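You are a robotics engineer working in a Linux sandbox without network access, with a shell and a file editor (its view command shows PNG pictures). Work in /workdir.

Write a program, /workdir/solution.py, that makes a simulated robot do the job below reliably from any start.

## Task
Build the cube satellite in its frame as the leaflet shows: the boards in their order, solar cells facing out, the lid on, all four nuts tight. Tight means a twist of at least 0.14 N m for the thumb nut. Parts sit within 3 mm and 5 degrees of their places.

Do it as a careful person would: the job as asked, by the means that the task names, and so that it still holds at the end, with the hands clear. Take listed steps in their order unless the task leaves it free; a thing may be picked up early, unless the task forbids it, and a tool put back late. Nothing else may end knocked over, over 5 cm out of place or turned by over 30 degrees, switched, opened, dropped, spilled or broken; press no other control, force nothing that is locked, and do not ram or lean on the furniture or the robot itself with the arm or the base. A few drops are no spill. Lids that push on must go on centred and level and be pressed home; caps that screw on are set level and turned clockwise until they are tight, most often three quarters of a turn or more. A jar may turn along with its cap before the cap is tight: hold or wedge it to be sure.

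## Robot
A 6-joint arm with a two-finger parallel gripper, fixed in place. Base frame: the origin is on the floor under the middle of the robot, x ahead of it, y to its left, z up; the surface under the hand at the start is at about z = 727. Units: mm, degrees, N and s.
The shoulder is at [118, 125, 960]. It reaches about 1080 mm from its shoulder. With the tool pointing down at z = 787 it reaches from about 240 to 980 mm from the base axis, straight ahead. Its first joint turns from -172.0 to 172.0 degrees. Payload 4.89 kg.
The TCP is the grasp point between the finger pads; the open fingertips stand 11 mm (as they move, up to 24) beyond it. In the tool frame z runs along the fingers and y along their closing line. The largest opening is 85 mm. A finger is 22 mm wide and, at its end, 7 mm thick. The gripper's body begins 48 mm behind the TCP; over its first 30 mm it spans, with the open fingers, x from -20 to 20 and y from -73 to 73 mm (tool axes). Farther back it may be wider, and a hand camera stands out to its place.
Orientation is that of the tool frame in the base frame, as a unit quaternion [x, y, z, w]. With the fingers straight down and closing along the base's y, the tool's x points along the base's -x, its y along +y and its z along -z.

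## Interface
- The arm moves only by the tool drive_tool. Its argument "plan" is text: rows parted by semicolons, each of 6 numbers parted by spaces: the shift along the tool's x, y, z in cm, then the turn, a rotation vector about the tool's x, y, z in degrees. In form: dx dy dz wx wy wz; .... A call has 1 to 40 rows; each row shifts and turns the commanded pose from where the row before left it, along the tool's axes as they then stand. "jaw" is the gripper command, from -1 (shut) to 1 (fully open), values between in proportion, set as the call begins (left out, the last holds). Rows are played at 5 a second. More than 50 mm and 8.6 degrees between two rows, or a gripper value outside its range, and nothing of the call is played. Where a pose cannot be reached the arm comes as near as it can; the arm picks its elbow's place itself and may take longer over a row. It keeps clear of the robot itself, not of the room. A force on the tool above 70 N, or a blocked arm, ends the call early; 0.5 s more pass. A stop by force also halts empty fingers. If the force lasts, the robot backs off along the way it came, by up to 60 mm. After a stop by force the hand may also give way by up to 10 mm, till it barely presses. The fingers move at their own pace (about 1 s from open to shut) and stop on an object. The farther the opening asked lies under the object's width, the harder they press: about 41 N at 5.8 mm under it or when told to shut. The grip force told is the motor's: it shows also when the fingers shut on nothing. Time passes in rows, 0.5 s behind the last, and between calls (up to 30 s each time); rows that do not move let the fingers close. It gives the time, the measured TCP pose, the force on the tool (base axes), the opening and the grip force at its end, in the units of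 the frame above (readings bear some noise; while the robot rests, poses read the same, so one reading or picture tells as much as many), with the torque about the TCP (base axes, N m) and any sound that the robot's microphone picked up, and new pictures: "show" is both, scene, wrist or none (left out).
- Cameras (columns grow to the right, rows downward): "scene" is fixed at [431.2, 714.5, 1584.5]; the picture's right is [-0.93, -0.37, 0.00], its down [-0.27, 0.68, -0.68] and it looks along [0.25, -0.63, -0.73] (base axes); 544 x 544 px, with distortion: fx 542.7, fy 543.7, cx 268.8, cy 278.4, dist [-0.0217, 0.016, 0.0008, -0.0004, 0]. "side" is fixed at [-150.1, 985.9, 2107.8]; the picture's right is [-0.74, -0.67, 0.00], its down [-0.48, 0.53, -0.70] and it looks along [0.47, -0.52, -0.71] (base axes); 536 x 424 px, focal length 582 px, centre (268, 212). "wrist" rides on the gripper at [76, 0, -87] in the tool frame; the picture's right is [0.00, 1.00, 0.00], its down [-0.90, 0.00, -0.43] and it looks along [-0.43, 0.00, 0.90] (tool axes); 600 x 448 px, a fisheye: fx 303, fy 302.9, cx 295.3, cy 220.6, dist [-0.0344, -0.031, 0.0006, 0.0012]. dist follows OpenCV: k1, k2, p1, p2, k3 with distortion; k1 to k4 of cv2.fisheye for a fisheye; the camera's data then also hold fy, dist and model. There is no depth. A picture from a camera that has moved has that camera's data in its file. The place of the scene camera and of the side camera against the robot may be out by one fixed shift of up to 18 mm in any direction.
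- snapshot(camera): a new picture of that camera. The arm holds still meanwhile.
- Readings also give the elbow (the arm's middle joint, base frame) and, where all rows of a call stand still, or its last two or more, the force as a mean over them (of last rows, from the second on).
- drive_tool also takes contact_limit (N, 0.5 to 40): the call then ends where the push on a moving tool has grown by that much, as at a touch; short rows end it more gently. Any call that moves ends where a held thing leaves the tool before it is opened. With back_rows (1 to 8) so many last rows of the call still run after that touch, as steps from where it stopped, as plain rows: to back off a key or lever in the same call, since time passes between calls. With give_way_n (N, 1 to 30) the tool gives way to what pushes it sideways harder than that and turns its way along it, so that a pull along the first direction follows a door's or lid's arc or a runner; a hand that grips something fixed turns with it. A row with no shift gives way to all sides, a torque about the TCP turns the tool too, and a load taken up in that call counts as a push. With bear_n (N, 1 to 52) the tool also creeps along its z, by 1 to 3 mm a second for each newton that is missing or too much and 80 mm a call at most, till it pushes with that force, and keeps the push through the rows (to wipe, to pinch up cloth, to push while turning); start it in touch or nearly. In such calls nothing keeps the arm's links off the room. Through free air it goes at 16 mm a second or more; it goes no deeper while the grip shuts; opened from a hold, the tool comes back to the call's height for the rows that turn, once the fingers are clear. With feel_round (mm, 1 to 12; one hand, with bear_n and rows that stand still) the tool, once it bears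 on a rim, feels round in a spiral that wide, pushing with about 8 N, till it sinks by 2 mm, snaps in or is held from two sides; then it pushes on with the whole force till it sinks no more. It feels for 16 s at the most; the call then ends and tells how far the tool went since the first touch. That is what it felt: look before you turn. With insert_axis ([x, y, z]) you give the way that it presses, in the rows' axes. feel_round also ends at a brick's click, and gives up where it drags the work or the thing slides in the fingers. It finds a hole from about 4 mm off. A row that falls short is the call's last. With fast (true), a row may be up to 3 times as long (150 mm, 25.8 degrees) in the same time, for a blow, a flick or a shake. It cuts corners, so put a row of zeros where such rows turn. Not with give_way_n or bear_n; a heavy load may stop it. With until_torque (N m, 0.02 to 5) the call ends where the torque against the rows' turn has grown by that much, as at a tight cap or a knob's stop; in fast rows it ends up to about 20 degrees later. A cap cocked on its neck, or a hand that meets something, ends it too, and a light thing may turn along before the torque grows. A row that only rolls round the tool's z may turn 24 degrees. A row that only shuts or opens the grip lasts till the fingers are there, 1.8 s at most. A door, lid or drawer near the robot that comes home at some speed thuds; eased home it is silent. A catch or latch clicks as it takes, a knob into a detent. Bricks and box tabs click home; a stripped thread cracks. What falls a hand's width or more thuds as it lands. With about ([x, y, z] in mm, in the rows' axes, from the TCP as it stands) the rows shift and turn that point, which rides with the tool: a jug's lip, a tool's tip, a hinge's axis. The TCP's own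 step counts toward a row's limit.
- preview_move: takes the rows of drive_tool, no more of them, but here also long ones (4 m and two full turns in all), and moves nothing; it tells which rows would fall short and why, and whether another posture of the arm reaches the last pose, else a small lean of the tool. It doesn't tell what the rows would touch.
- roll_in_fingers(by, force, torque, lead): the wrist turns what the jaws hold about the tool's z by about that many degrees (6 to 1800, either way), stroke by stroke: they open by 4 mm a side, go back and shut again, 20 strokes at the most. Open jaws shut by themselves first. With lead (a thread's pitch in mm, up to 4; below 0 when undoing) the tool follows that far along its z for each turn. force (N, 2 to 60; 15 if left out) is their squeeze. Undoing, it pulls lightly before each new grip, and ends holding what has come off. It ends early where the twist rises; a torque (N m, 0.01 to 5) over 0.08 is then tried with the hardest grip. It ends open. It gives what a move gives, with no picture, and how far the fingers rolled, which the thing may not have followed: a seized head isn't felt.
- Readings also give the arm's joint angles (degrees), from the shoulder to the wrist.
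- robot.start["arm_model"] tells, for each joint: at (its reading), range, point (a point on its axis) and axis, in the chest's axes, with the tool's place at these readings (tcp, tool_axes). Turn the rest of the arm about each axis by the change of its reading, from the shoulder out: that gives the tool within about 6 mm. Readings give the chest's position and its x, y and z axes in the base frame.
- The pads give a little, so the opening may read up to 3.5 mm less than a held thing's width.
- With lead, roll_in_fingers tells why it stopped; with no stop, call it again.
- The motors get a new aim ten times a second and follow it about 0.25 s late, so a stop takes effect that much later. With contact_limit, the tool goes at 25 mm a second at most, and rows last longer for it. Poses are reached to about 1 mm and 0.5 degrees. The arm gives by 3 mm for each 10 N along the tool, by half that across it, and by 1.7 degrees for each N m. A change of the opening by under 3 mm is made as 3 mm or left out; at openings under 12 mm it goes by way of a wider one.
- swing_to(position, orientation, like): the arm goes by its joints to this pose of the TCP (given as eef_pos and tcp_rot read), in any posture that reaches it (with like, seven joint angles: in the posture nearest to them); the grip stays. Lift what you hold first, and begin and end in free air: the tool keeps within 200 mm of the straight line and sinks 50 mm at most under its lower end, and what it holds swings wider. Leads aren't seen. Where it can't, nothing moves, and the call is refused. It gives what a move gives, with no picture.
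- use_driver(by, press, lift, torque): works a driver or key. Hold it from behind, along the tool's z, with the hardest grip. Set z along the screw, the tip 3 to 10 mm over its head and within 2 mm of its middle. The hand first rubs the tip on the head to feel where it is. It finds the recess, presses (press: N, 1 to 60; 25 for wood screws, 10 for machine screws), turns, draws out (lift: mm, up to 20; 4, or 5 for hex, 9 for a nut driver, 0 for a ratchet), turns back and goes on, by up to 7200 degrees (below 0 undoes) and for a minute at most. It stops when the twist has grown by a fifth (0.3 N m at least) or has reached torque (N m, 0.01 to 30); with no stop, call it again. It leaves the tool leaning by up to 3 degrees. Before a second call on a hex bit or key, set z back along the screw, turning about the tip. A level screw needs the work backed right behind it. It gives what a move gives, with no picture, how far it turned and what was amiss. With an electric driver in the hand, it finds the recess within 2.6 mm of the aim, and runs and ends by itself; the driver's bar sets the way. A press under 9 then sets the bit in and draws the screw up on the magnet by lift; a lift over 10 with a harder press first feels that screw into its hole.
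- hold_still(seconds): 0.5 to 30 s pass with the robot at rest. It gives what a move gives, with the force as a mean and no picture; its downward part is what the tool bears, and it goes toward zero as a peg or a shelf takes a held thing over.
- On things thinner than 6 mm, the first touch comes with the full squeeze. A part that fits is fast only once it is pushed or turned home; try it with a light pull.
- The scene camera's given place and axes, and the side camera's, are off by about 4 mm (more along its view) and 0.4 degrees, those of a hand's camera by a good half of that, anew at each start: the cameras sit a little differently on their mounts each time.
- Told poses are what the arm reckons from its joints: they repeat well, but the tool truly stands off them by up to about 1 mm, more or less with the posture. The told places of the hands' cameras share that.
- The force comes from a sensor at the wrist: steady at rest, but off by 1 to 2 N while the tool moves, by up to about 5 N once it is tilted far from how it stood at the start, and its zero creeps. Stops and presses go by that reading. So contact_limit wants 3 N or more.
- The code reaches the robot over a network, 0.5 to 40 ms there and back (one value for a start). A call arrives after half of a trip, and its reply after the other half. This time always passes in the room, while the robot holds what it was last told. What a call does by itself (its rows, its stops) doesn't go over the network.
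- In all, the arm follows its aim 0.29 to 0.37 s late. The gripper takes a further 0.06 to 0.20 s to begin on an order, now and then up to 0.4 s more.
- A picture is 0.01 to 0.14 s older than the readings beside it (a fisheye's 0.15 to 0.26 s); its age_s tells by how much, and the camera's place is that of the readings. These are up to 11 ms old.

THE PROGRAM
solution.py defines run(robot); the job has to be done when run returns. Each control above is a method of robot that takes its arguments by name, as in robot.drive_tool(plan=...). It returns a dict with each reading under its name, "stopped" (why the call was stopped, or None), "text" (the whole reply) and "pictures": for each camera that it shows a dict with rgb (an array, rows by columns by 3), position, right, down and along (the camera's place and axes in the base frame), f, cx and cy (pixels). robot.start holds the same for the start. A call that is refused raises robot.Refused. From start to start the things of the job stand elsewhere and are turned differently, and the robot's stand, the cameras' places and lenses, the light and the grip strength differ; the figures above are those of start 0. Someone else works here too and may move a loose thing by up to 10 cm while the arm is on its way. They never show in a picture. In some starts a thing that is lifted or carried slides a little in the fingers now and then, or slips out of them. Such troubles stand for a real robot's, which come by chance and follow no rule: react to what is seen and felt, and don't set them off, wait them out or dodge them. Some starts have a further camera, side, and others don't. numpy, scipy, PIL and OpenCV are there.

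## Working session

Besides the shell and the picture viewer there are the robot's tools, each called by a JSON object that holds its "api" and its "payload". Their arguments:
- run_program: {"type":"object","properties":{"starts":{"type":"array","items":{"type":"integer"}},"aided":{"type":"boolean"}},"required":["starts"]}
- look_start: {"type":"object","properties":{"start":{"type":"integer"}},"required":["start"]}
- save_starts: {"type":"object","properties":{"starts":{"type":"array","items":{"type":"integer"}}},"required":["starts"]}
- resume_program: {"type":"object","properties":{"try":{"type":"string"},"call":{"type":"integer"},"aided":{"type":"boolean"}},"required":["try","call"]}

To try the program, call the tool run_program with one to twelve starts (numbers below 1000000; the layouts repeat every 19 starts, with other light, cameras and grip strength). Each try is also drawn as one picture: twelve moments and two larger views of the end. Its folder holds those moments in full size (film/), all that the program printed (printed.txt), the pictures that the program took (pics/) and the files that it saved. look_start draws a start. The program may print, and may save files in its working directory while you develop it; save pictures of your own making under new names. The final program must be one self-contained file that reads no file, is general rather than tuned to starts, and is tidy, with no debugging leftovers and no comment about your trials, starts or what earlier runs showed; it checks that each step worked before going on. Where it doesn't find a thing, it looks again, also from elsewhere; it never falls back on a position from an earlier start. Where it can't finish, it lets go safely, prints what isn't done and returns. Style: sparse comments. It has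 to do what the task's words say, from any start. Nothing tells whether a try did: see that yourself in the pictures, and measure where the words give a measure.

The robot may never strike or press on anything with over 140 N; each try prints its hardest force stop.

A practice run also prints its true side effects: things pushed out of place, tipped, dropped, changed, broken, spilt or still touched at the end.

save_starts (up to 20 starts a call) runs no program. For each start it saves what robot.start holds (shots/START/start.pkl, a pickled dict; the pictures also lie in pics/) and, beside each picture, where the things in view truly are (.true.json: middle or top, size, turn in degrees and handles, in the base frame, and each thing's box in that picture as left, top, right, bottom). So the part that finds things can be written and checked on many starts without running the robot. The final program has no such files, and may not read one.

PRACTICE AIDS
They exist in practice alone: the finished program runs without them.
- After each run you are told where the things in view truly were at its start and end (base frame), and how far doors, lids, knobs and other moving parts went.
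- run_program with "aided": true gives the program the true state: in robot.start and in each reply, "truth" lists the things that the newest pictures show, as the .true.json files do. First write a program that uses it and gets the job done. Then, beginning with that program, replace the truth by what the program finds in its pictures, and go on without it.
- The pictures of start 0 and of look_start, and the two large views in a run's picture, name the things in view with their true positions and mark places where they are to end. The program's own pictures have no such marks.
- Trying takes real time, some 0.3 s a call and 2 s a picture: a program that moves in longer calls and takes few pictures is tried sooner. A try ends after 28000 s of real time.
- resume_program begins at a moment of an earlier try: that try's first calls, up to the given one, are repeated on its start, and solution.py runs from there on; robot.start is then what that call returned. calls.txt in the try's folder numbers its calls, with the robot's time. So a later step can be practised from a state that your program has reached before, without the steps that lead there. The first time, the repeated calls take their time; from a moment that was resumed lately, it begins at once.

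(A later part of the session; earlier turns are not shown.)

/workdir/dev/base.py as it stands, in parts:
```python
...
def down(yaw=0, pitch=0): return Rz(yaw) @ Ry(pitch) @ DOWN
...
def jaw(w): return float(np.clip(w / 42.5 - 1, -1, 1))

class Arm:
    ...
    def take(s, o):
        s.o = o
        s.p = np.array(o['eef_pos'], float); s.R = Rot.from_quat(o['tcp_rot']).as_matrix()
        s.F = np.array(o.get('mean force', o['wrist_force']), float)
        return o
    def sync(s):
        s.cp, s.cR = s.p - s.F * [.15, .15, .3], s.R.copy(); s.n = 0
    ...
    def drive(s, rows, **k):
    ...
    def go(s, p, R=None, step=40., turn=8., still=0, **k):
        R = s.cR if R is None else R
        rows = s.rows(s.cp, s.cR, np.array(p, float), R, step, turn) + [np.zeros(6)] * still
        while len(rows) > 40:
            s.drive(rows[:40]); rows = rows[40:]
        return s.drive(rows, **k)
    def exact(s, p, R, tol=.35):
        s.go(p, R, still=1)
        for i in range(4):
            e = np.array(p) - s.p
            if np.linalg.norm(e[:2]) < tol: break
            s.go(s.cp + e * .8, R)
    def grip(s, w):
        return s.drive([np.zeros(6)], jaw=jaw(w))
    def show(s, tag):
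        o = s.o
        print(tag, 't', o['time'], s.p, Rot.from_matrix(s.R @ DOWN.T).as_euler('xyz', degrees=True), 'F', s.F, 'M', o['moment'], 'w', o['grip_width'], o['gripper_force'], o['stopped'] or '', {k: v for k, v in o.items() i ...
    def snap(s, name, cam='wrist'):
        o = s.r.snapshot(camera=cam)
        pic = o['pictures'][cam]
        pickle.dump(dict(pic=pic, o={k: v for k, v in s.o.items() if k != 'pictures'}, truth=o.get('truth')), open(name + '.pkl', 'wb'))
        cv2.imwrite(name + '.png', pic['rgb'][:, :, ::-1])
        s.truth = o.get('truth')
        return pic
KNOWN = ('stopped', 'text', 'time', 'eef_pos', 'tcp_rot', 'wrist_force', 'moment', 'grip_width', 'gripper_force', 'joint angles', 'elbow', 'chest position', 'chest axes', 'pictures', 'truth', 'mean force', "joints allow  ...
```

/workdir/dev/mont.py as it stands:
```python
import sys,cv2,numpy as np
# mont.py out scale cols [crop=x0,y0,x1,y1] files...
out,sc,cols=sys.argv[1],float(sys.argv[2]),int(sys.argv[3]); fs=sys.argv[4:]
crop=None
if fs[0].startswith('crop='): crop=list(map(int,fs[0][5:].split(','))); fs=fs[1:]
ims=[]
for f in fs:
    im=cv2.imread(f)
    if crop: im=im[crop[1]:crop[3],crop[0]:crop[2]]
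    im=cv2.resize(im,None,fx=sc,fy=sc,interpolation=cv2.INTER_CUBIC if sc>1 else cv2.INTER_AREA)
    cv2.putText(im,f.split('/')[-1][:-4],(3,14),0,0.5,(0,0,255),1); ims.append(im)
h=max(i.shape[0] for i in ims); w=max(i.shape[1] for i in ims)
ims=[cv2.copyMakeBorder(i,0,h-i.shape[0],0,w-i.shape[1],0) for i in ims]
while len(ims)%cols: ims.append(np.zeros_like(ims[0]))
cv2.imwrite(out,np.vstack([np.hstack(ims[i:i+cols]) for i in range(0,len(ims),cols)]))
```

```bash
cd /workdir; cat runs/007*/printed.txt | sed 's/the force on the tool changed by.*/TOUCH/' | cut -c1-200
```

```text
down t 11.5 [792.2 206.4 774.1] [0.   0.   2.29] F [-0.4  0.1  0.3] M [0.0, -0.06, 0.02] w 82.5 0.1  
grip t 13.5 [792.2 206.4 774.4] [0.   0.   2.06] F [-0.52 -0.2   0.53] M [0.05, -0.03, 0.02] w 65.0 40.2  
lift t 15.2 [792.3 205.4 804.2] [0.   0.   2.06] F [-0.44  0.04 -1.37] M [-0.03, -0.05, -0.02] w 65.0 39.7  
set t 21.1 [700.1 149.8 774.7] [  0.08  -0.08 -89.84] F [-0.3  0.2  0.4] M [0.06, 0.0, 0.0] w 65.0 40.0 stopped in row 11: TOUCH
down t 37.4 [699.9 150.4 774.1] [ 0.24  0.08 90.  ] F [-0.3 -0.1  0.1] M [0.01, -0.05, 0.01] w 82.5 0.0  
grip t 39.4 [700.  150.4 774.2] [ 0.24  0.08 90.  ] F [-0.49  0.08  0.62] M [-0.07, -0.14, -0.02] w 65.0 40.1  
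lift t 41.1 [700.2 150.2 803.5] [ 0.24  0.08 90.  ] F [-0.55  0.03 -1.49] M [-0.05, -0.02, -0.01] w 65.0 39.3  
over t 48.8 [814.3  70.9 903.3] [-0.    0.23 -0.23] F [-0.6  0.1 -1.5] M [-0.02, -0.09, -0.01] w 65.0 40.4  
z t 50.5 [815.   70.9 895.7] [-0.    0.23 -0.23] F [-0.3  0.1 -1.5] M [-0.02, -0.02, -0.02] w 65.0 39.8 stopped in row 6: TOUCH
feel t 63.1 [815.3  70.3 816.2] [-0.34 -0.23  0.  ] F [ 2.23 -2.55  0.14] M [-0.14, -0.1, 0.03] w 65.0 40.2  
on t 65.0 [815.5  70.3 790.1] [ 0.11  0.11 -0.11] F [ 0.8 -3.7  4.7] M [-0.35, 0.17, 0.06] w 65.0 40.1  
bear10 t 66.8 [815.7  70.4 790.1] [ 0.11  0.   -0.11] F [ 1.38 -2.95  7.95] M [-0.28, 0.1, 0.07] w 65.0 39.9  
bear20 t 68.6 [815.9  70.4 789.9] [ 0.   -0.23 -0.11] F [-0.61 -2.49 16.69] M [-0.36, 0.26, 0.0] w 65.0 40.3  
open t 70.9 [815.8  70.5 789.9] [-0.11 -0.23 -0.11] F [-0.65  0.12 -0.03] M [-0.04, -0.07, 0.0] w 76.4 0.0  
out t 76.7 [813.5  70.5 910.7] [ 0.46  0.   -0.11] F [-0.3  0.  -0.2] M [-0.01, -0.03, -0.01] w 76.4 0.2  
[{'name': 'battery board', 'centre': [815.0, 71.0, 765.0], 'size': [78.0, 78.0, 44.0], 'yaw': -90.0, 'tilt': 0, 'foot_top_z': [743.0, 786.0]}]
down t 88.2 [753.7 470.8 775.8] [ 0.21  0.15 55.79] F [-0.2  0.3  0.3] M [-0.05, -0.02, 0.01] w 55.5 0.0  
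grip t 90.2 [753.5 470.8 775.9] [-0.05 -0.1  55.79] F [-0.19  0.09  0.34] M [-0.01, -0.05, 0.0] w 38.0 39.7  
lift t 92.0 [753.4 470.4 805.6] [-0.05 -0.1  55.79] F [-0.32  0.24 -0.96] M [-0.02, -0.05, -0.01] w 38.0 39.5  
over t 100.4 [814.   71.7 904.5] [ 0.11 -0.23 -0.  ] F [-0.3  0.4 -0.9] M [-0.06, -0.05, -0.01] w 38.0 39.4  
z t 102.1 [814.4  70.4 897. ] [-0.23 -0.34 -0.11] F [ 1.7 -2.2 -1.4] M [-0.19, -0.14, -0.05] w 38.0 39.6 stopped in row 6: TOUCH
feel t 114.8 [814.8  70.4 818.3] [-0.11 -0.34 -0.11] F [ 1.04 -3.21  0.61] M [-0.13, -0.07, -0.02] w 38.0 39.2  
on t 115.6 [814.9  70.5 816. ] [-0.11 -0.   -0.11] F [ 0.4 -3.6  3.4] M [-0.13, -0.16, -0.02] w 38.0 39.4  
bear10 t 117.4 [814.7  70.4 816. ] [ 0.    0.   -0.11] F [ 0.52 -2.58  8.73] M [-0.51, -0.38, 0.04] w 38.0 39.6  
bear20 t 119.2 [815.1  70.5 815.9] [ 0.   -0.11 -0.11] F [-1.61 -2.51 18.03] M [-0.59, 0.04, 0.18] w 38.0 39.9  
open t 121.1 [815.1  70.5 815.9] [-0.11 -0.11 -0.11] F [-0.41 -0.08  0.28] M [-0.02, -0.07, 0.01] w 48.6 0.0  
out t 125.9 [813.8  71.1 910.8] [0.23 0.46 0.46] F [-0.2  0.4 -0.3] M [-0.07, -0.02, -0.01] w 48.6 0.1  
[{'name': 'computer board', 'centre': [815.0, 71.0, 787.0], 'size': [78.0, 78.0, 40.0], 'yaw': -90.0, 'tilt': 0, 'foot_top_z': [767.0, 807.0]}]
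down t 134.3 [595.7 307.7 774.9] [ -0.17   0.3  -57.9 ] F [0.1 0.3 0.3] M [-0.04, -0.01, 0.01] w 58.1 0.1  
grip t 136.3 [595.4 307.4 774.6] [  0.    0.  -57.9] F [-0.1  -0.01  0.44] M [0.01, 0.02, 0.01] w 39.9 39.1  
lift t 138.1 [596.1 307.8 805.4] [  0.06  -0.1  -57.9 ] F [-0.16  0.35 -0.97] M [-0.04, -0.02, -0.01] w 39.9 38.6  
over t 142.8 [813.8  71.2 904.2] [ 0.11  0.34 -0.11] F [-0.2  0.   0.1] M [0.01, -0.02, 0.01] w 39.9 39.4  
z t 145.7 [813.9  70.3 884.1] [-0.23 -0.23 -0.11] F [-0.08  0.17 -0.11] M [-0.07, 0.01, 0.01] w 39.9 39.2  
on t 148.3 [813.9  70.  838.6] [ 0.23  0.   -0.11] F [-0.8 -0.3  1.7] M [-0.11, -0.01, 0.01] w 39.9 39.4  
bear10 t 150.1 [814.3  70.  838.5] [ 0.    0.   -0.11] F [-1.66 -0.04  8.12] M [0.2, -0.23, 0.03] w 39.9 38.6  
bear20 t 151.9 [814.5  70.  838.2] [0.   0.   0.11] F [-4.57  0.14 17.9 ] M [0.07, 0.31, 0.13] w 39.9 39.6  
open t 154.0 [814.3  70.  838.1] [ 0.    0.   -0.11] F [-0.43  0.1   0.25] M [-0.05, -0.05, 0.0] w 52.1 0.1  
out t 157.9 [813.9  71.  911.1] [ 0.   -0.11 -0.11] F [ 0.1  0.2 -0.4] M [-0.02, 0.02, -0.02] w 52.1 0.0  
[{'name': 'radio board', 'centre': [816.0, 70.0, 810.0], 'size': [78.0, 78.0, 39.0], 'yaw': -90.0, 'tilt': 0, 'foot_top_z': [791.0, 830.0]}]
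down t 163.4 [ 734.1 -204.2  829.6] [ 0.11  0.   -0.11] F [0.  0.2 0.4] M [-0.03, 0.02, 0.01] w 23.9 0.1  
grip t 164.7 [ 734.1 -204.5  829.6] [ 0.    0.   -0.11] F [-0.18 -0.23  0.45] M [-0.09, -0.01, 0.0] w 3.0 36.0  
lift t 166.7 [ 733.9 -204.5  848.4] [ 0.    0.   -0.11] F [-0.16 -0.18 -0.5 ] M [-0.08, -0.01, -0.02] w 2.7 35.7  
over t 175.4 [814.  118.8 940.6] [ 0.    0.   -0.11] F [ 0.2  0.2 -0.6] M [-0.02, 0.04, 0.0] w 2.7 35.4  
z935 t 176.9 [814.2 117.7 935. ] [ 0.    0.   -0.11] F [ 0.07  0.39 -0.2 ] M [-0.07, 0.05, 0.0] w 2.7 35.4  
z932 t 178.3 [814.1 117.9 931.9] [ 0.    0.   -0.11] F [0.02 0.4  0.16] M [-0.07, -0.03, 0.01] w 2.7 35.6  
z929 t 179.5 [814.3 117.8 930.7] [ 0.    0.   -0.11] F [-0.11  0.49  2.07] M [-0.08, -0.03, 0.0] w 2.7 36.1  
z925 t 180.6 [814.2 117.8 930.7] [ 0.    0.   -0.11] F [0.3 0.3 1.3] M [-0.05, 0.06, 0.02] w 2.7 35.6 stopped in row 3: TOUCH
feel t 191.7 [814.5 115.6 850.6] [ 0.46  0.12 -0.11] F [-0.38  0.27  1.96] M [-0.05, 0.0, 0.01] w 2.7 36.0  {'the tool went since the first touch': [0.2, -2.2, -80.0]}
on t 193.2 [814.5 115.8 841.1] [-0.11  0.34  0.46] F [-0.1  0.8  0.3] M [0.0, 0.02, -0.03] w 2.7 36.1  
open t 194.2 [814.4 115.9 840. ] [-0.11  0.34  0.46] F [-0.15  0.38  0.38] M [-0.03, 0.05, 0.01] w 12.2 0.0  
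out t 198.1 [813.8 116.2 920.7] [ 0.11 -0.23 -0.11] F [-0.3  0.4 -0.6] M [-0.05, -0.03, 0.0] w 12.2 0.0  
[{'name': 'solar panel', 'centre': [815.0, 116.0, 787.0], 'size': [86.0, 3.0, 89.0], 'yaw': -180.0, 'tilt': 0, 'foot_top_z': [743.0, 832.0]}]
down t 207.5 [ 733.5 -250.1  832.7] [-0.11 -0.   -0.11] F [-0.7  0.   0.5] M [-0.02, -0.06, 0.0] w 23.9 0.0  
grip t 209.0 [ 733.6 -250.   832.6] [-0.11  0.11 -0.11] F [-0.46  0.25  0.56] M [-0.06, -0.06, 0.0] w 3.0 35.7  
lift t 211.0 [ 733.8 -249.9  850.6] [-0.11  0.11 -0.11] F [-0.29  0.08 -0.5 ] M [-0.06, -0.04, -0.01] w 2.7 35.7  
over t 220.3 [861.7  70.8 939.7] [ -0.16  -0.49 -89.84] F [-0.2  0.5 -0.1] M [-0.06, -0.01, 0.0] w 2.7 35.8  
z935 t 221.8 [861.6  70.8 935.2] [ -0.16  -0.49 -89.84] F [-0.26  0.39 -0.1 ] M [-0.02, 0.01, 0.02] w 2.7 35.5  
z932 t 223.2 [861.1  71.  932.5] [  0.16   0.16 -90.4 ] F [-0.36  0.43 -0.16] M [-0.07, -0.03, 0.0] w 2.7 35.2  
z929 t 224.6 [860.9  70.7 929.2] [  0.16   0.16 -90.4 ] F [-0.06  0.14  0.06] M [-0.03, -0.07, 0.02] w 2.7 35.8  
z925 t 226.0 [861.1  70.8 925.2] [ -0.32   0.   -89.92] F [ 0.06 -0.08  0.08] M [0.01, -0.04, 0.01] w 2.7 36.3  
z915 t 227.8 [860.9  70.7 915. ] [ -0.32   0.   -89.92] F [-0.17  0.15  0.08] M [-0.01, -0.04, 0.02] w 2.7 36.1  
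z890 t 230.7 [861.   70.9 889.7] [  0.24   0.24 -89.84] F [-0.11  0.27 -0.11] M [-0.06, -0.06, 0.0] w 2.7 36.2  
z860 t 233.7 [861.2  70.8 859.7] [  0.24   0.24 -89.84] F [-0.16  0.3   0.07] M [-0.04, -0.01, -0.01] w 2.7 35.9  
z846 t 235.7 [861.2  71.1 845.6] [ -0.24  -0.4  -89.84] F [-0.13  0.73  0.1 ] M [0.0, -0.02, 0.0] w 2.7 35.8  
z843 t 236.9 [861.1  70.9 843.5] [ -0.16  -0.32 -89.84] F [-0.26  0.06  1.53] M [0.05, 0.0, 0.0] w 2.7 35.9  
z840 t 238.1 [861.   70.6 843.3] [  0.    -0.16 -90.16] F [0.  0.5 0.9] M [-0.01, -0.05, -0.01] w 2.7 36.0 stopped in row 3: TOUCH
open t 239.2 [861.4  70.4 843.4] [  0.08  -0.08 -90.16] F [ 1.45 -0.19  0.68] M [0.04, -0.03, 0.0] w 12.2 0.0  
out t 243.0 [861.3  70.1 919.9] [  0.    -0.16 -90.16] F [-0.5  0.4  0. ] M [-0.07, -0.07, -0.02] w 12.2 0.0  
[{'name': 'solar panel', 'centre': [815.0, 116.0, 787.0], 'size': [86.0, 3.0, 89.0], 'yaw': -180.0, 'tilt': 0, 'foot_top_z': [743.0, 832.0]}, {'name': 'solar panel', 'centre': [861.0, 70.0, 787.0], 's
down t 250.3 [ 735.3 -298.   832.4] [ 0.11 -0.    0.11] F [-0.3  0.   0.2] M [-0.01, -0.04, 0.01] w 23.9 0.1  
grip t 251.7 [ 735.2 -298.   832.4] [ 0.11 -0.    0.11] F [-0.13  0.08  0.47] M [-0.03, 0.01, 0.0] w 2.7 35.8  
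lift t 253.7 [ 733.9 -297.6  850.1] [ 0.11 -0.    0.11] F [-0.31  0.36 -0.35] M [-0.09, -0.05, -0.02] w 2.7 35.5  
over t 263.0 [767.1  70.6 940.9] [-0.24 -0.24 90.  ] F [ 0.2 -2.1  8.1] M [0.08, 0.03, 0.02] w 1.9 34.0  
z935 t 264.4 [768.   70.2 940.8] [-0.32 -0.49 90.  ] F [-0.12 -1.41 11.68] M [-0.01, -0.09, 0.0] w 1.9 34.8 stopped in row 3: TOUCH
feel t 281.6 [770.8  70.1 936.6] [-0.41 -0.73 90.33] F [-0.04 -1.18  7.42] M [0.13, -0.05, -0.01] w 1.9 33.7  {'the tool went since the first touch': [2.4, 0.1, -4.0]}
on t 282.7 [770.3  70.3 936.6] [-0.57 -0.41 89.92] F [ 0.1 -0.4  1.2] M [-0.02, -0.01, 0.0] w 1.9 34.8 stopped in row 3: TOUCH
open t 283.9 [769.7  71.  935.9] [-0.08 -0.24 89.35] F [ 0.02 -0.27  0.95] M [0.0, -0.01, 0.0] w 12.2 0.0  
out t 285.4 [769.6  70.9 920.3] [-0.08 -0.24 89.92] F [-0.3  0.5  0.2] M [-0.06, -0.04, 0.02] w 12.2 0.1  
[{'name': 'solar panel', 'centre': [815.0, 116.0, 787.0], 'size': [86.0, 3.0, 89.0], 'yaw': -180.0, 'tilt': 0, 'foot_top_z': [743.0, 832.0]}, {'name': 'solar panel', 'centre': [861.0, 70.0, 787.0], 's
down t 294.4 [ 739.  -338.8  884.5] [  1.01   0.26 138.53] F [-0.1  0.   0.4] M [0.02, -0.03, 0.0] w 23.9 0.2  {'out of reach, approached as far as the arm can': 'row 1 (row 1: joint 6 at its end (1 i
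grip t 295.6 [ 739.1 -338.7  884.4] [  1.01   0.25 139.14] F [-0.32  0.04  0.16] M [-0.01, -0.03, 0.0] w 0.0 32.7  
lift t 296.4 [ 739.1 -338.7  884.4] [  1.01   0.25 139.14] F [-0.3  0.2  0.2] M [-0.02, -0.03, 0.0] w 0.0 33.0  {'out of reach, approached as far as the arm can': 'row 1 (row 1: joint 6 at its end (1 
over t 307.8 [813.8  24.4 939.8] [-0.35  0.1  -5.39] F [-0.1  0.7  0.1] M [-0.09, 0.01, 0.0] w 0.0 33.2  
z935 t 311.0 [841.8  23.8 928.9] [-0.22 -0.24 -3.9 ] F [-0.67  0.35  0.05] M [-0.05, -0.11, 0.01] w 0.0 32.9  
z932 t 312.6 [834.4  24.1 927.4] [-0.11 -0.   -3.21] F [-0.32  0.23  0.02] M [-0.02, -0.07, 0.01] w 0.0 33.1  
z929 t 314.1 [830.2  24.7 925.9] [-0.11 -0.   -2.18] F [0.01 0.16 0.2 ] M [-0.03, -0.03, 0.01] w 0.0 33.0  
z925 t 315.5 [826.2  24.3 922.7] [-0.11 -0.   -1.83] F [0.02 0.22 0.18] M [-0.01, 0.05, 0.02] w 0.0 33.1  
z915 t 317.3 [822.7  23.8 913. ] [-0.11 -0.   -1.26] F [-0.05  0.45  0.25] M [-0.07, -0.01, 0.02] w 0.0 33.2  
z890 t 320.1 [820.8  24.2 888.2] [-0.12  0.11 -0.69] F [-0.31  0.18  0.16] M [0.01, -0.03, 0.0] w 0.0 32.9  
z860 t 323.1 [818.5  24.6 858.8] [-0.11 -0.   -0.69] F [-0.13  0.28  0.36] M [-0.05, -0.03, 0.01] w 0.0 32.7  
z846 t 325.2 [818.   24.2 845.3] [-0.11 -0.   -0.69] F [-0.37  0.06  0.05] M [-0.01, -0.06, 0.02] w 0.0 33.0  
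z843 t 326.4 [816.9  24.9 842. ] [-0.11 -0.   -0.23] F [-0.05  0.1   0.15] M [-0.04, -0.02, 0.01] w 0.0 33.4  
z840 t 327.6 [816.   24.3 839.1] [-0.11 -0.   -0.23] F [-0.02  0.4   0.32] M [-0.01, -0.02, 0.02] w 0.0 33.2  
open t 328.7 [816.   24.3 839.1] [-0.11 -0.   -0.23] F [-0.1   0.4   0.36] M [-0.06, 0.01, 0.02] w 12.2 0.1  
out t 332.7 [817.6  24.  919. ] [-0.11  0.11 -0.23] F [-0.2  0.1 -0.5] M [0.0, -0.02, -0.01] w 12.2 0.0  
[{'name': 'solar panel', 'centre': [815.0, 116.0, 787.0], 'size': [86.0, 3.0, 89.0], 'yaw': -180.0, 'tilt': 0, 'foot_top_z': [743.0, 832.0]}, {'name': 'solar panel', 'centre': [861.0, 70.0, 787.0], 's
```

```bash
cd /workdir/runs/007_start0; python3 ../../dev/mont.py ../../v/a.png 1.0 3 p0_pre.png p0_up.png p0_over.png p1_over.png p1_out.png p2_up.png p2_over.png p2_out.png b_over.png
```

```text
(no output)
```

View /workdir/v/a.png

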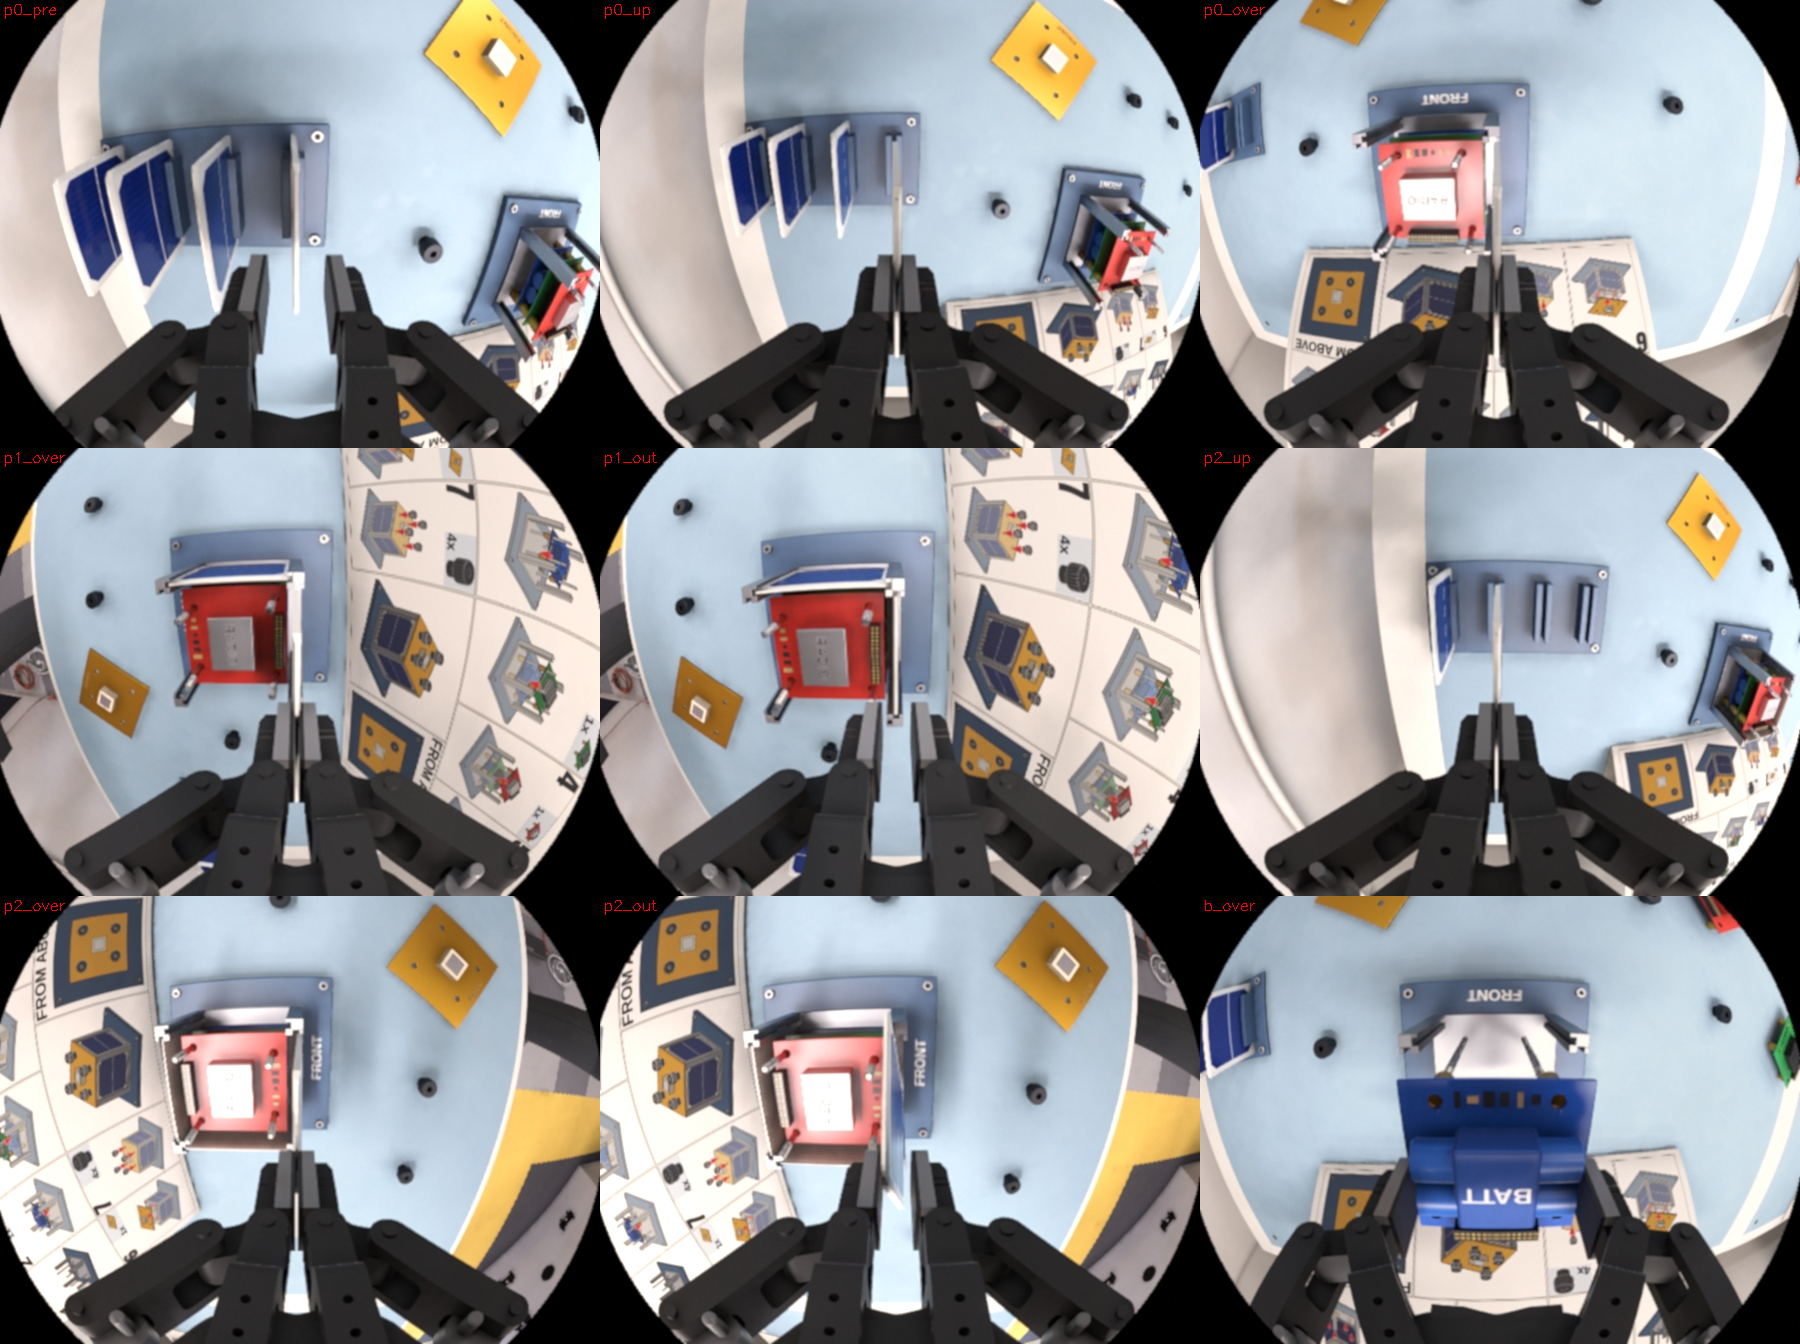

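```bash
cd /workdir; awk '$2>250 && $2<266' runs/007_start0/calls.txt; cat > dev/e6.py <<'EOF'
def run(robot):
    a = Arm(robot); a.show('s')
    def tr(tag):
        a.snap(tag); a.snap(tag + 's', 'scene'); a.show(tag)
        print([(t['centre'], t['yaw'], t['tilt'], t['foot_top_z']) for t in a.truth if 'panel' in t['name'] and t['centre'][2] > 800])
    F = np.array([814., 71]); c = np.array([734, -298]); T = F + [-47, 0]
    tr('a')
    a.go([*(c + F) / 2, 960], down(45)); tr('b')
    a.go([*T, 955], down(90)); tr('c')
    a.go([*T, 945], down(90)); tr('d')
EOF
cat dev/base.py dev/e6.py > solution.py
```

```text
157 250.3 s drive_tool
158 251.7 s drive_tool
159 253.7 s drive_tool
160 254.9 s drive_tool
161 255.0 s snapshot
162 256.8 s drive_tool
163 258.7 s drive_tool
164 259.8 s drive_tool
165 260.6 s drive_tool
166 261.4 s drive_tool
167 262.2 s drive_tool
168 263.0 s drive_tool
169 263.1 s snapshot
170 264.4 s drive_tool
171 264.4 s snapshot
```

{"api": "resume_program", "payload": {"try": "runs/007_start0", "call": 161, "aided": true}}

```text
start 0: the program ran to its end; ended at 262 s after 11 calls; force stops 0; side effects: cs panel2 is still touched; picture: runs/008_start0/film.png
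truly, at the start (base frame, mm): battery board middle [793.0, 205.0, 749.0], turned 92.0 degrees; computer board middle [755.0, 470.0, 747.0], turned -34.0 degrees; radio board middle [597.0, 307.0, 746.0], turned -148.0 degrees; solar panel middle [735.0, -205.0, 776.0], turned -180.0 degrees; solar panel middle [735.0, -251.0, 776.0], turned -180.0 degrees; solar panel middle [735.0, -299.0, 776.0], turned 180.0 degrees; solar panel middle [735.0, -345.0, 776.0], turned -180.0 degrees; antenna lid middle [610.0, -39.0, 735.0], turned -123.0 degrees; thumb nut middle [739.0, 305.0, 738.0], turned 60.0 degrees; thumb nut middle [630.0, 96.0, 738.0], turned 106.0 degrees; thumb nut middle [636.0, 210.0, 738.0], turned -179.0 degrees; thumb nut middle [784.0, -90.0, 738.0], turned -90.0 degrees
truly, at the end (base frame, mm): battery board middle [815.0, 71.0, 765.0], turned -90.0 degrees; computer board middle [815.0, 71.0, 787.0], turned -90.0 degrees; radio board middle [814.0, 70.0, 810.0], turned -90.0 degrees; solar panel middle [815.0, 116.0, 787.0], turned -180.0 degrees; solar panel middle [861.0, 70.0, 787.0], turned 90.0 degrees; solar panel middle [767.0, 71.0, 881.0], turned -90.0 degrees; solar panel middle [735.0, -345.0, 776.0], turned -180.0 degrees; antenna lid middle [610.0, -39.0, 735.0], turned -123.0 degrees; thumb nut middle [739.0, 305.0, 738.0], turned 60.0 degrees; thumb nut middle [630.0, 96.0, 738.0], turned 106.0 degrees; thumb nut middle [636.0, 210.0, 738.0], turned -179.0 degrees; thumb nut middle [784.0, -90.0, 738.0], turned -90.0 degrees; leaflet middle [1008.0, 77.0, 860.0], turned -87.0 degrees
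s t 255.0 [ 734.  -297.8  949.8] [0.11 0.11 0.11] F [-0.3  0.2 -0.5] M [-0.04, -0.02, 0.0] w 1.9 34.7  {'taken': '', 'arm_model': {'at': [-24.67, 7.0, 0.0, 94.42, 101.35, 90.02, -24.6], 'range': [[-170.0, 170.0], [-95.0, 112.0], [0.0, 0.0], [2.0, 164.0], [-66.0, 273.0], [-170.0, 170.0], [-175.0, 175.0]], 'point': [[60.0, 0.0, 0.0], [117.6, 125.4, 0.0], [117.6, 125.4, 0.0], [110.0, -15.3, 421.8], [459.1, -175.6, 344.2], [512.2, -60.2, 344.2], [602.9, -102.0, 244.1]], 'axis': [[0.0, 0.0, 1.0], [0.4174, 0.9087, 0.0], [0.0, 0.0, 0.0], [0.4174, 0.9087, 0.0], [-0.4174, -0.9087, 0.0], [-0.9087, 0.4174, 0.0011], [-0.0012, 0.0001, -1.0]], 'slides': [False, False, False, False, False, False, False], 'tcp': [602.7, -102.0, 102.1], 'tool_axes': [[-1.0, 0.0012, 0.0012], [0.0012, 1.0, 0.0001], [-0.0012, 0.0001, -1.0]]}}
a t 255.0 [ 734.  -297.8  949.8] [0.11 0.11 0.11] F [-0.3  0.2 -0.5] M [-0.04, -0.02, 0.0] w 1.9 34.7  {'taken': '', 'arm_model': {'at': [-24.67, 7.0, 0.0, 94.42, 101.35, 90.02, -24.6], 'range': [[-170.0, 170.0], [-95.0, 112.0], [0.0, 0.0], [2.0, 164.0], [-66.0, 273.0], [-170.0, 170.0], [-175.0, 175.0]], 'point': [[60.0, 0.0, 0.0], [117.6, 125.4, 0.0], [117.6, 125.4, 0.0], [110.0, -15.3, 421.8], [459.1, -175.6, 344.2], [512.2, -60.2, 344.2], [602.9, -102.0, 244.1]], 'axis': [[0.0, 0.0, 1.0], [0.4174, 0.9087, 0.0], [0.0, 0.0, 0.0], [0.4174, 0.9087, 0.0], [-0.4174, -0.9087, 0.0], [-0.9087, 0.4174, 0.0011], [-0.0012, 0.0001, -1.0]], 'slides': [False, False, False, False, False, False, False], 'tcp': [602.7, -102.0, 102.1], 'tool_axes': [[-1.0, 0.0012, 0.0012], [0.0012, 1.0, 0.0001], [-0.0012, 0.0001, -1.0]]}}
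[([734.0, -297.0, 886.0], -180.0, 0, [842.0, 931.0])]
b t 257.8 [ 774.6 -114.4  960.1] [ 0.09  0.21 44.92] F [-0.4  0.2 -0.2] M [-0.04, -0.06, -0.01] w 1.9 34.6  
[([774.0, -114.0, 896.0], -135.0, 0, [852.0, 941.0])]
c t 259.7 [767.6  70.8 954.4] [-0.    0.16 89.68] F [-0.2  0.4 -0.1] M [-0.03, -0.03, -0.01] w 1.9 33.9  
[([768.0, 71.0, 891.0], -90.0, 0, [846.0, 935.0])]
d t 261.4 [767.5  71.4 944.7] [ 0.    0.16 90.16] F [-0.3 -0.1  0.2] M [0.02, -0.03, 0.0] w 1.9 34.8  
[([767.0, 71.0, 881.0], -90.0, 0, [836.0, 926.0])]
```

```bash
cd /workdir; awk '$2>240 && $2<251' runs/007_start0/calls.txt; sed -i "s/'truth', 'mean force',/'truth', 'mean force', 'arm_model', 'taken',/" dev/base.py; cat > dev/e7.py <<'EOF'
def run(robot):
    a = Arm(robot)
    F = np.array([814.5, 70.2])
    OFF = np.array([-1, 1.])
    def find(name, near):
        t = min((t for t in a.truth if t['name'] == name), key=lambda t: np.linalg.norm(np.array(t['centre'][:2]) - near))
        return np.array(t['centre'][:2]) + OFF, t['yaw']
    def tr(name):
        print([(t['centre'], t['yaw'], t['tilt'], t['foot_top_z']) for t in a.truth if name in t['name'] and t['centre'][2] > 780])
    def wrap(x): return (x + 180) % 360 - 180
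    for k, (y, pyaw, yaw, off) in enumerate(((-299, 0, 90, [-46, 0]), (-345, -180, 0, [0, -46]))):
        tag = 'p%d' % k
        c = np.array([735, y]) + OFF
        a.go([*c, 920], down(pyaw / 2), jaw=jaw(24)); a.exact([*c, 865], down(pyaw))
        a.snap(tag + '_pre')
        a.go([*c, 810], down(pyaw), step=5, contact_limit=6); a.show('down')
        a.grip(0); a.show('grip')
        a.go([*c, 830], down(pyaw), step=4, still=2); a.show('lift'); a.snap(tag + '_l'); tr('panel')
        a.go([*c, 940], down(pyaw)); a.snap(tag + '_up'); tr('panel')
        a.go([*(c + F) / 2, 950], down((pyaw + yaw) / 2))
        T = F + off
        a.go([*T, 945], down(yaw))
        a.exact([*T, 928], down(yaw)); a.show('over'); a.snap(tag + '_over');  a.snap(tag + '_overs', 'scene'); tr('panel')
        a.go([*T, 900], down(yaw), step=3, contact_limit=4, still=2); a.show('z')
        if a.p[2] > 902:
            a.drive([np.zeros(6)] * 2, bear_n=8, feel_round=3); a.show('feel')
        a.go([*a.p[:2], 841], down(yaw), step=4, contact_limit=8); a.show('on')
        a.grip(12); a.show('open')
        a.go([*a.p[:2], 860], down(yaw), contact_limit=8, step=5); a.show('out')
        a.go([*F, 900], down(yaw))
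        a.snap(tag + '_out'); tr('panel')
    c = np.array([610, -39])
    a.go([*c, 900], down(0), jaw=jaw(45)); a.go([*c, 830], down(-33)); a.snap('l_pre'); c, y = find('antenna lid', c); yaw = wrap(y + 90)
    a.exact([*c, 780], down(yaw)); z = 755
    a.go([*c, z], down(yaw), step=4, contact_limit=6); a.show('down')
    a.grip(0); a.show('grip'); a.snap('l_grip'); h = z - 727
    a.go([*c, 870 + h]); a.go([*F, 870 + h], down(0)); a.exact([*F, 857 + h], down(0)); a.show('over'); a.snap('l_over'); tr('lid')
    a.go([*F, 830 + h], down(0), step=2, contact_limit=5, still=2); a.show('z')
    if a.p[2] > 838 + h:
        a.drive([np.zeros(6)] * 2, bear_n=8, feel_round=3); a.show('feel')
    a.drive([np.zeros(6)] * 6, bear_n=10); a.show('bear')
    a.grip(34); a.go([*F, 920], down(0)); a.snap('l_out'); tr('lid')
    for k, (c, r) in enumerate((([630, 96], [-30, 24]), ([636, 210], [30, 30]))):
        tag = 'n%d' % k
        a.go([*c, 920], down(0), jaw=jaw(40)); a.go([*c, 810], down(0)); a.snap(tag + '_pre'); c, y = find('thumb nut', c)
        a.exact([*c, 785], down(0)); z = 760
        a.go([*c, z], down(0), step=4, contact_limit=6); a.show('down')
        a.grip(0); a.show('grip'); a.snap(tag + '_grip'); h = z - 727
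        T = F + r
        a.go([*c, 880 + h]); a.go([*T, 880 + h], down(0)); a.exact([*T, 856 + h], down(0)); a.show('over'); a.snap(tag + '_over'); tr('nut')
        a.go([*T, 835 + h], down(0), step=1.5, contact_limit=4, still=2); a.show('z'); a.snap(tag + '_on'); tr('nut')
        if k == 0:
            for i in range(4):
                a.take(robot.roll_in_fingers(by=720, force=15, torque=0.2, lead=1.0)); a.sync(); a.show('roll'); print(a.o['text'])
                a.snap(tag + '_r%d' % i); tr('nut')
                if a.o['stopped']: break
        else:
            a.drive([np.zeros(6)] * 4, bear_n=4); a.show('bear')
            for i in range(7):
                a.drive([[0, 0, 0, 0, 0, 20]], bear_n=3, until_torque=.2); a.show('turn')
            a.grip(30); a.snap(tag + '_r'); tr('nut')
        a.go([*a.p[:2], 930])
EOF
cat dev/base.py dev/e7.py > solution.py
```

```text
151 243.0 s drive_tool
152 243.0 s snapshot
153 246.2 s drive_tool
154 247.4 s drive_tool
155 248.2 s drive_tool
156 248.2 s snapshot
157 250.3 s drive_tool
```

{"api": "resume_program", "payload": {"try": "runs/007_start0", "call": 152, "aided": true}}

```text
start 0: the program ran to its end; ended at 560 s after 130 calls; force stops 0; side effects: none; picture: runs/009_start0/film.png
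truly, at the start (base frame, mm): battery board middle [793.0, 205.0, 749.0], turned 92.0 degrees; computer board middle [755.0, 470.0, 747.0], turned -34.0 degrees; radio board middle [597.0, 307.0, 746.0], turned -148.0 degrees; solar panel middle [735.0, -205.0, 776.0], turned -180.0 degrees; solar panel middle [735.0, -251.0, 776.0], turned -180.0 degrees; solar panel middle [735.0, -299.0, 776.0], turned 180.0 degrees; solar panel middle [735.0, -345.0, 776.0], turned -180.0 degrees; antenna lid middle [610.0, -39.0, 735.0], turned -123.0 degrees; thumb nut middle [739.0, 305.0, 738.0], turned 60.0 degrees; thumb nut middle [630.0, 96.0, 738.0], turned 106.0 degrees; thumb nut middle [636.0, 210.0, 738.0], turned -179.0 degrees; thumb nut middle [784.0, -90.0, 738.0], turned -90.0 degrees
truly, at the end (base frame, mm): battery board middle [815.0, 71.0, 765.0], turned -90.0 degrees; computer board middle [815.0, 71.0, 787.0], turned -90.0 degrees; radio board middle [814.0, 70.0, 810.0], turned -90.0 degrees; solar panel middle [815.0, 116.0, 787.0], turned -180.0 degrees; solar panel middle [861.0, 70.0, 787.0], turned 90.0 degrees; solar panel middle [741.0, -296.0, 776.0], turned 180.0 degrees; solar panel middle [815.0, 23.0, 787.0], turned 0.0 degrees; antenna lid middle [816.0, 70.0, 841.0], turned -90.0 degrees; thumb nut middle [739.0, 305.0, 738.0], turned 60.0 degrees; thumb nut middle [785.0, 94.0, 848.0], turned 91.0 degrees; thumb nut middle [845.0, 100.0, 852.0], turned 41.0 degrees; thumb nut middle [784.0, -90.0, 738.0], turned -90.0 degrees; leaflet middle [1008.0, 77.0, 860.0], turned -87.0 degrees
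'strokes': 7}
time: 528.8
eef_pos: [784.9, 94.2, 872.7]
tcp_rot: [-0.142, 0.99, -0.012, 0.005]
wrist_force: [-0.5, 0.5, -0.4]
mean force: [-0.49, 0.56, -0.26]
moment: [-0.07, -0.08, -0.01]
grip_width: 28.5
gripper_force: 0.2
joint angles: [-2.8, 38.9, 0.0, 78.1, 117.8, 91.1, -19.0]
elbow: [327.1, -6.1, 1291.0]
chest position: [-0.0, -0.0, 960.3]
chest axes: [[1.0, 0.0, 0.0], [0.0, 1.0, 0.0], [0.0, 0.0, 1.0]]
fingers rolled: 696.0
strokes: 7
stopped: the twist at the wrist rose to the torque asked for
[([785.0, 94.0, 848.0], 91.0, 0, [837.0, 859.0])]
down t 535.8 [634.9 211.  759.9] [ 0.   -0.11 -0.23] F [-0.5  0.3  0.4] M [-0.04, -0.07, 0.01] w 40.3 0.1  
grip t 537.2 [634.9 211.  759.9] [ 0.   -0.11 -0.23] F [-0.47  0.38  0.45] M [-0.06, -0.06, 0.01] w 18.6 40.7  
over t 546.6 [844.1 100.5 888.9] [ 0.23 -0.34  0.34] F [-0.1  0.4  0. ] M [-0.03, 0.01, 0.02] w 18.6 40.7  
[([785.0, 94.0, 848.0], 91.0, 0, [837.0, 859.0]), ([845.0, 101.0, 867.0], -179.0, 0, [856.0, 878.0])]
z t 549.6 [844.1  99.6 874.4] [ 0.11 -0.23  0.34] F [-0.1 -0.1  0.3] M [-0.1, -0.01, -0.01] w 18.6 41.3 stopped in row 12: the force on the tool changed by as much as was asked; the commanded pose now lies on the row's line, as far along as the tool got {'stopped in row 12': "the force on the tool changed by as much as was asked; the commanded pose now lies on the row's line, as far along as the tool got"}
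[([785.0, 94.0, 848.0], 91.0, 0, [837.0, 859.0]), ([845.0, 100.0, 853.0], -179.0, 0, [842.0, 864.0])]
bear t 551.1 [844.1  99.6 874.4] [ 0.11 -0.34  0.34] F [ 0.02 -2.04  3.47] M [-0.09, -0.02, -0.01] w 18.6 40.9  
turn t 551.9 [844.1  99.9 874.4] [ -0.05  -0.36 -20.04] F [ 0.2 -2.3  3.9] M [0.08, 0.01, 0.03] w 18.6 40.9  
turn t 552.7 [844.2 100.  874.3] [  0.16  -0.43 -39.77] F [ 1.2 -2.   2.1] M [-0.09, -0.01, 0.03] w 18.6 40.7  
turn t 553.5 [844.4 100.1 874.4] [  0.07  -0.36 -59.9 ] F [ 1.2 -2.5  4.2] M [-0.04, -0.03, 0.03] w 18.6 40.3  
turn t 554.4 [844.6 100.1 874.4] [ -0.01  -0.16 -80.34] F [ 2.5 -2.3  2.2] M [-0.1, -0.03, 0.01] w 18.6 40.6  
turn t 555.2 [844.8 100.1 874.3] [   0.01   -0.16 -100.3 ] F [ 4.7 -1.3  2.2] M [-0.05, -0.1, 0.04] w 18.6 40.7  
turn t 556.0 [844.9 100.  874.3] [   0.1    -0.06 -120.16] F [ 5.7 -1.3  2.4] M [-0.05, -0.03, 0.04] w 18.6 40.6  
turn t 557.0 [845.  100.  874.3] [   0.11   -0.04 -140.23] F [ 4.8 -1.8  1.9] M [-0.01, -0.07, 0.03] w 18.6 41.0  
[([785.0, 94.0, 848.0], 91.0, 0, [837.0, 859.0]), ([845.0, 100.0, 852.0], 41.0, 0, [841.0, 863.0])]
```

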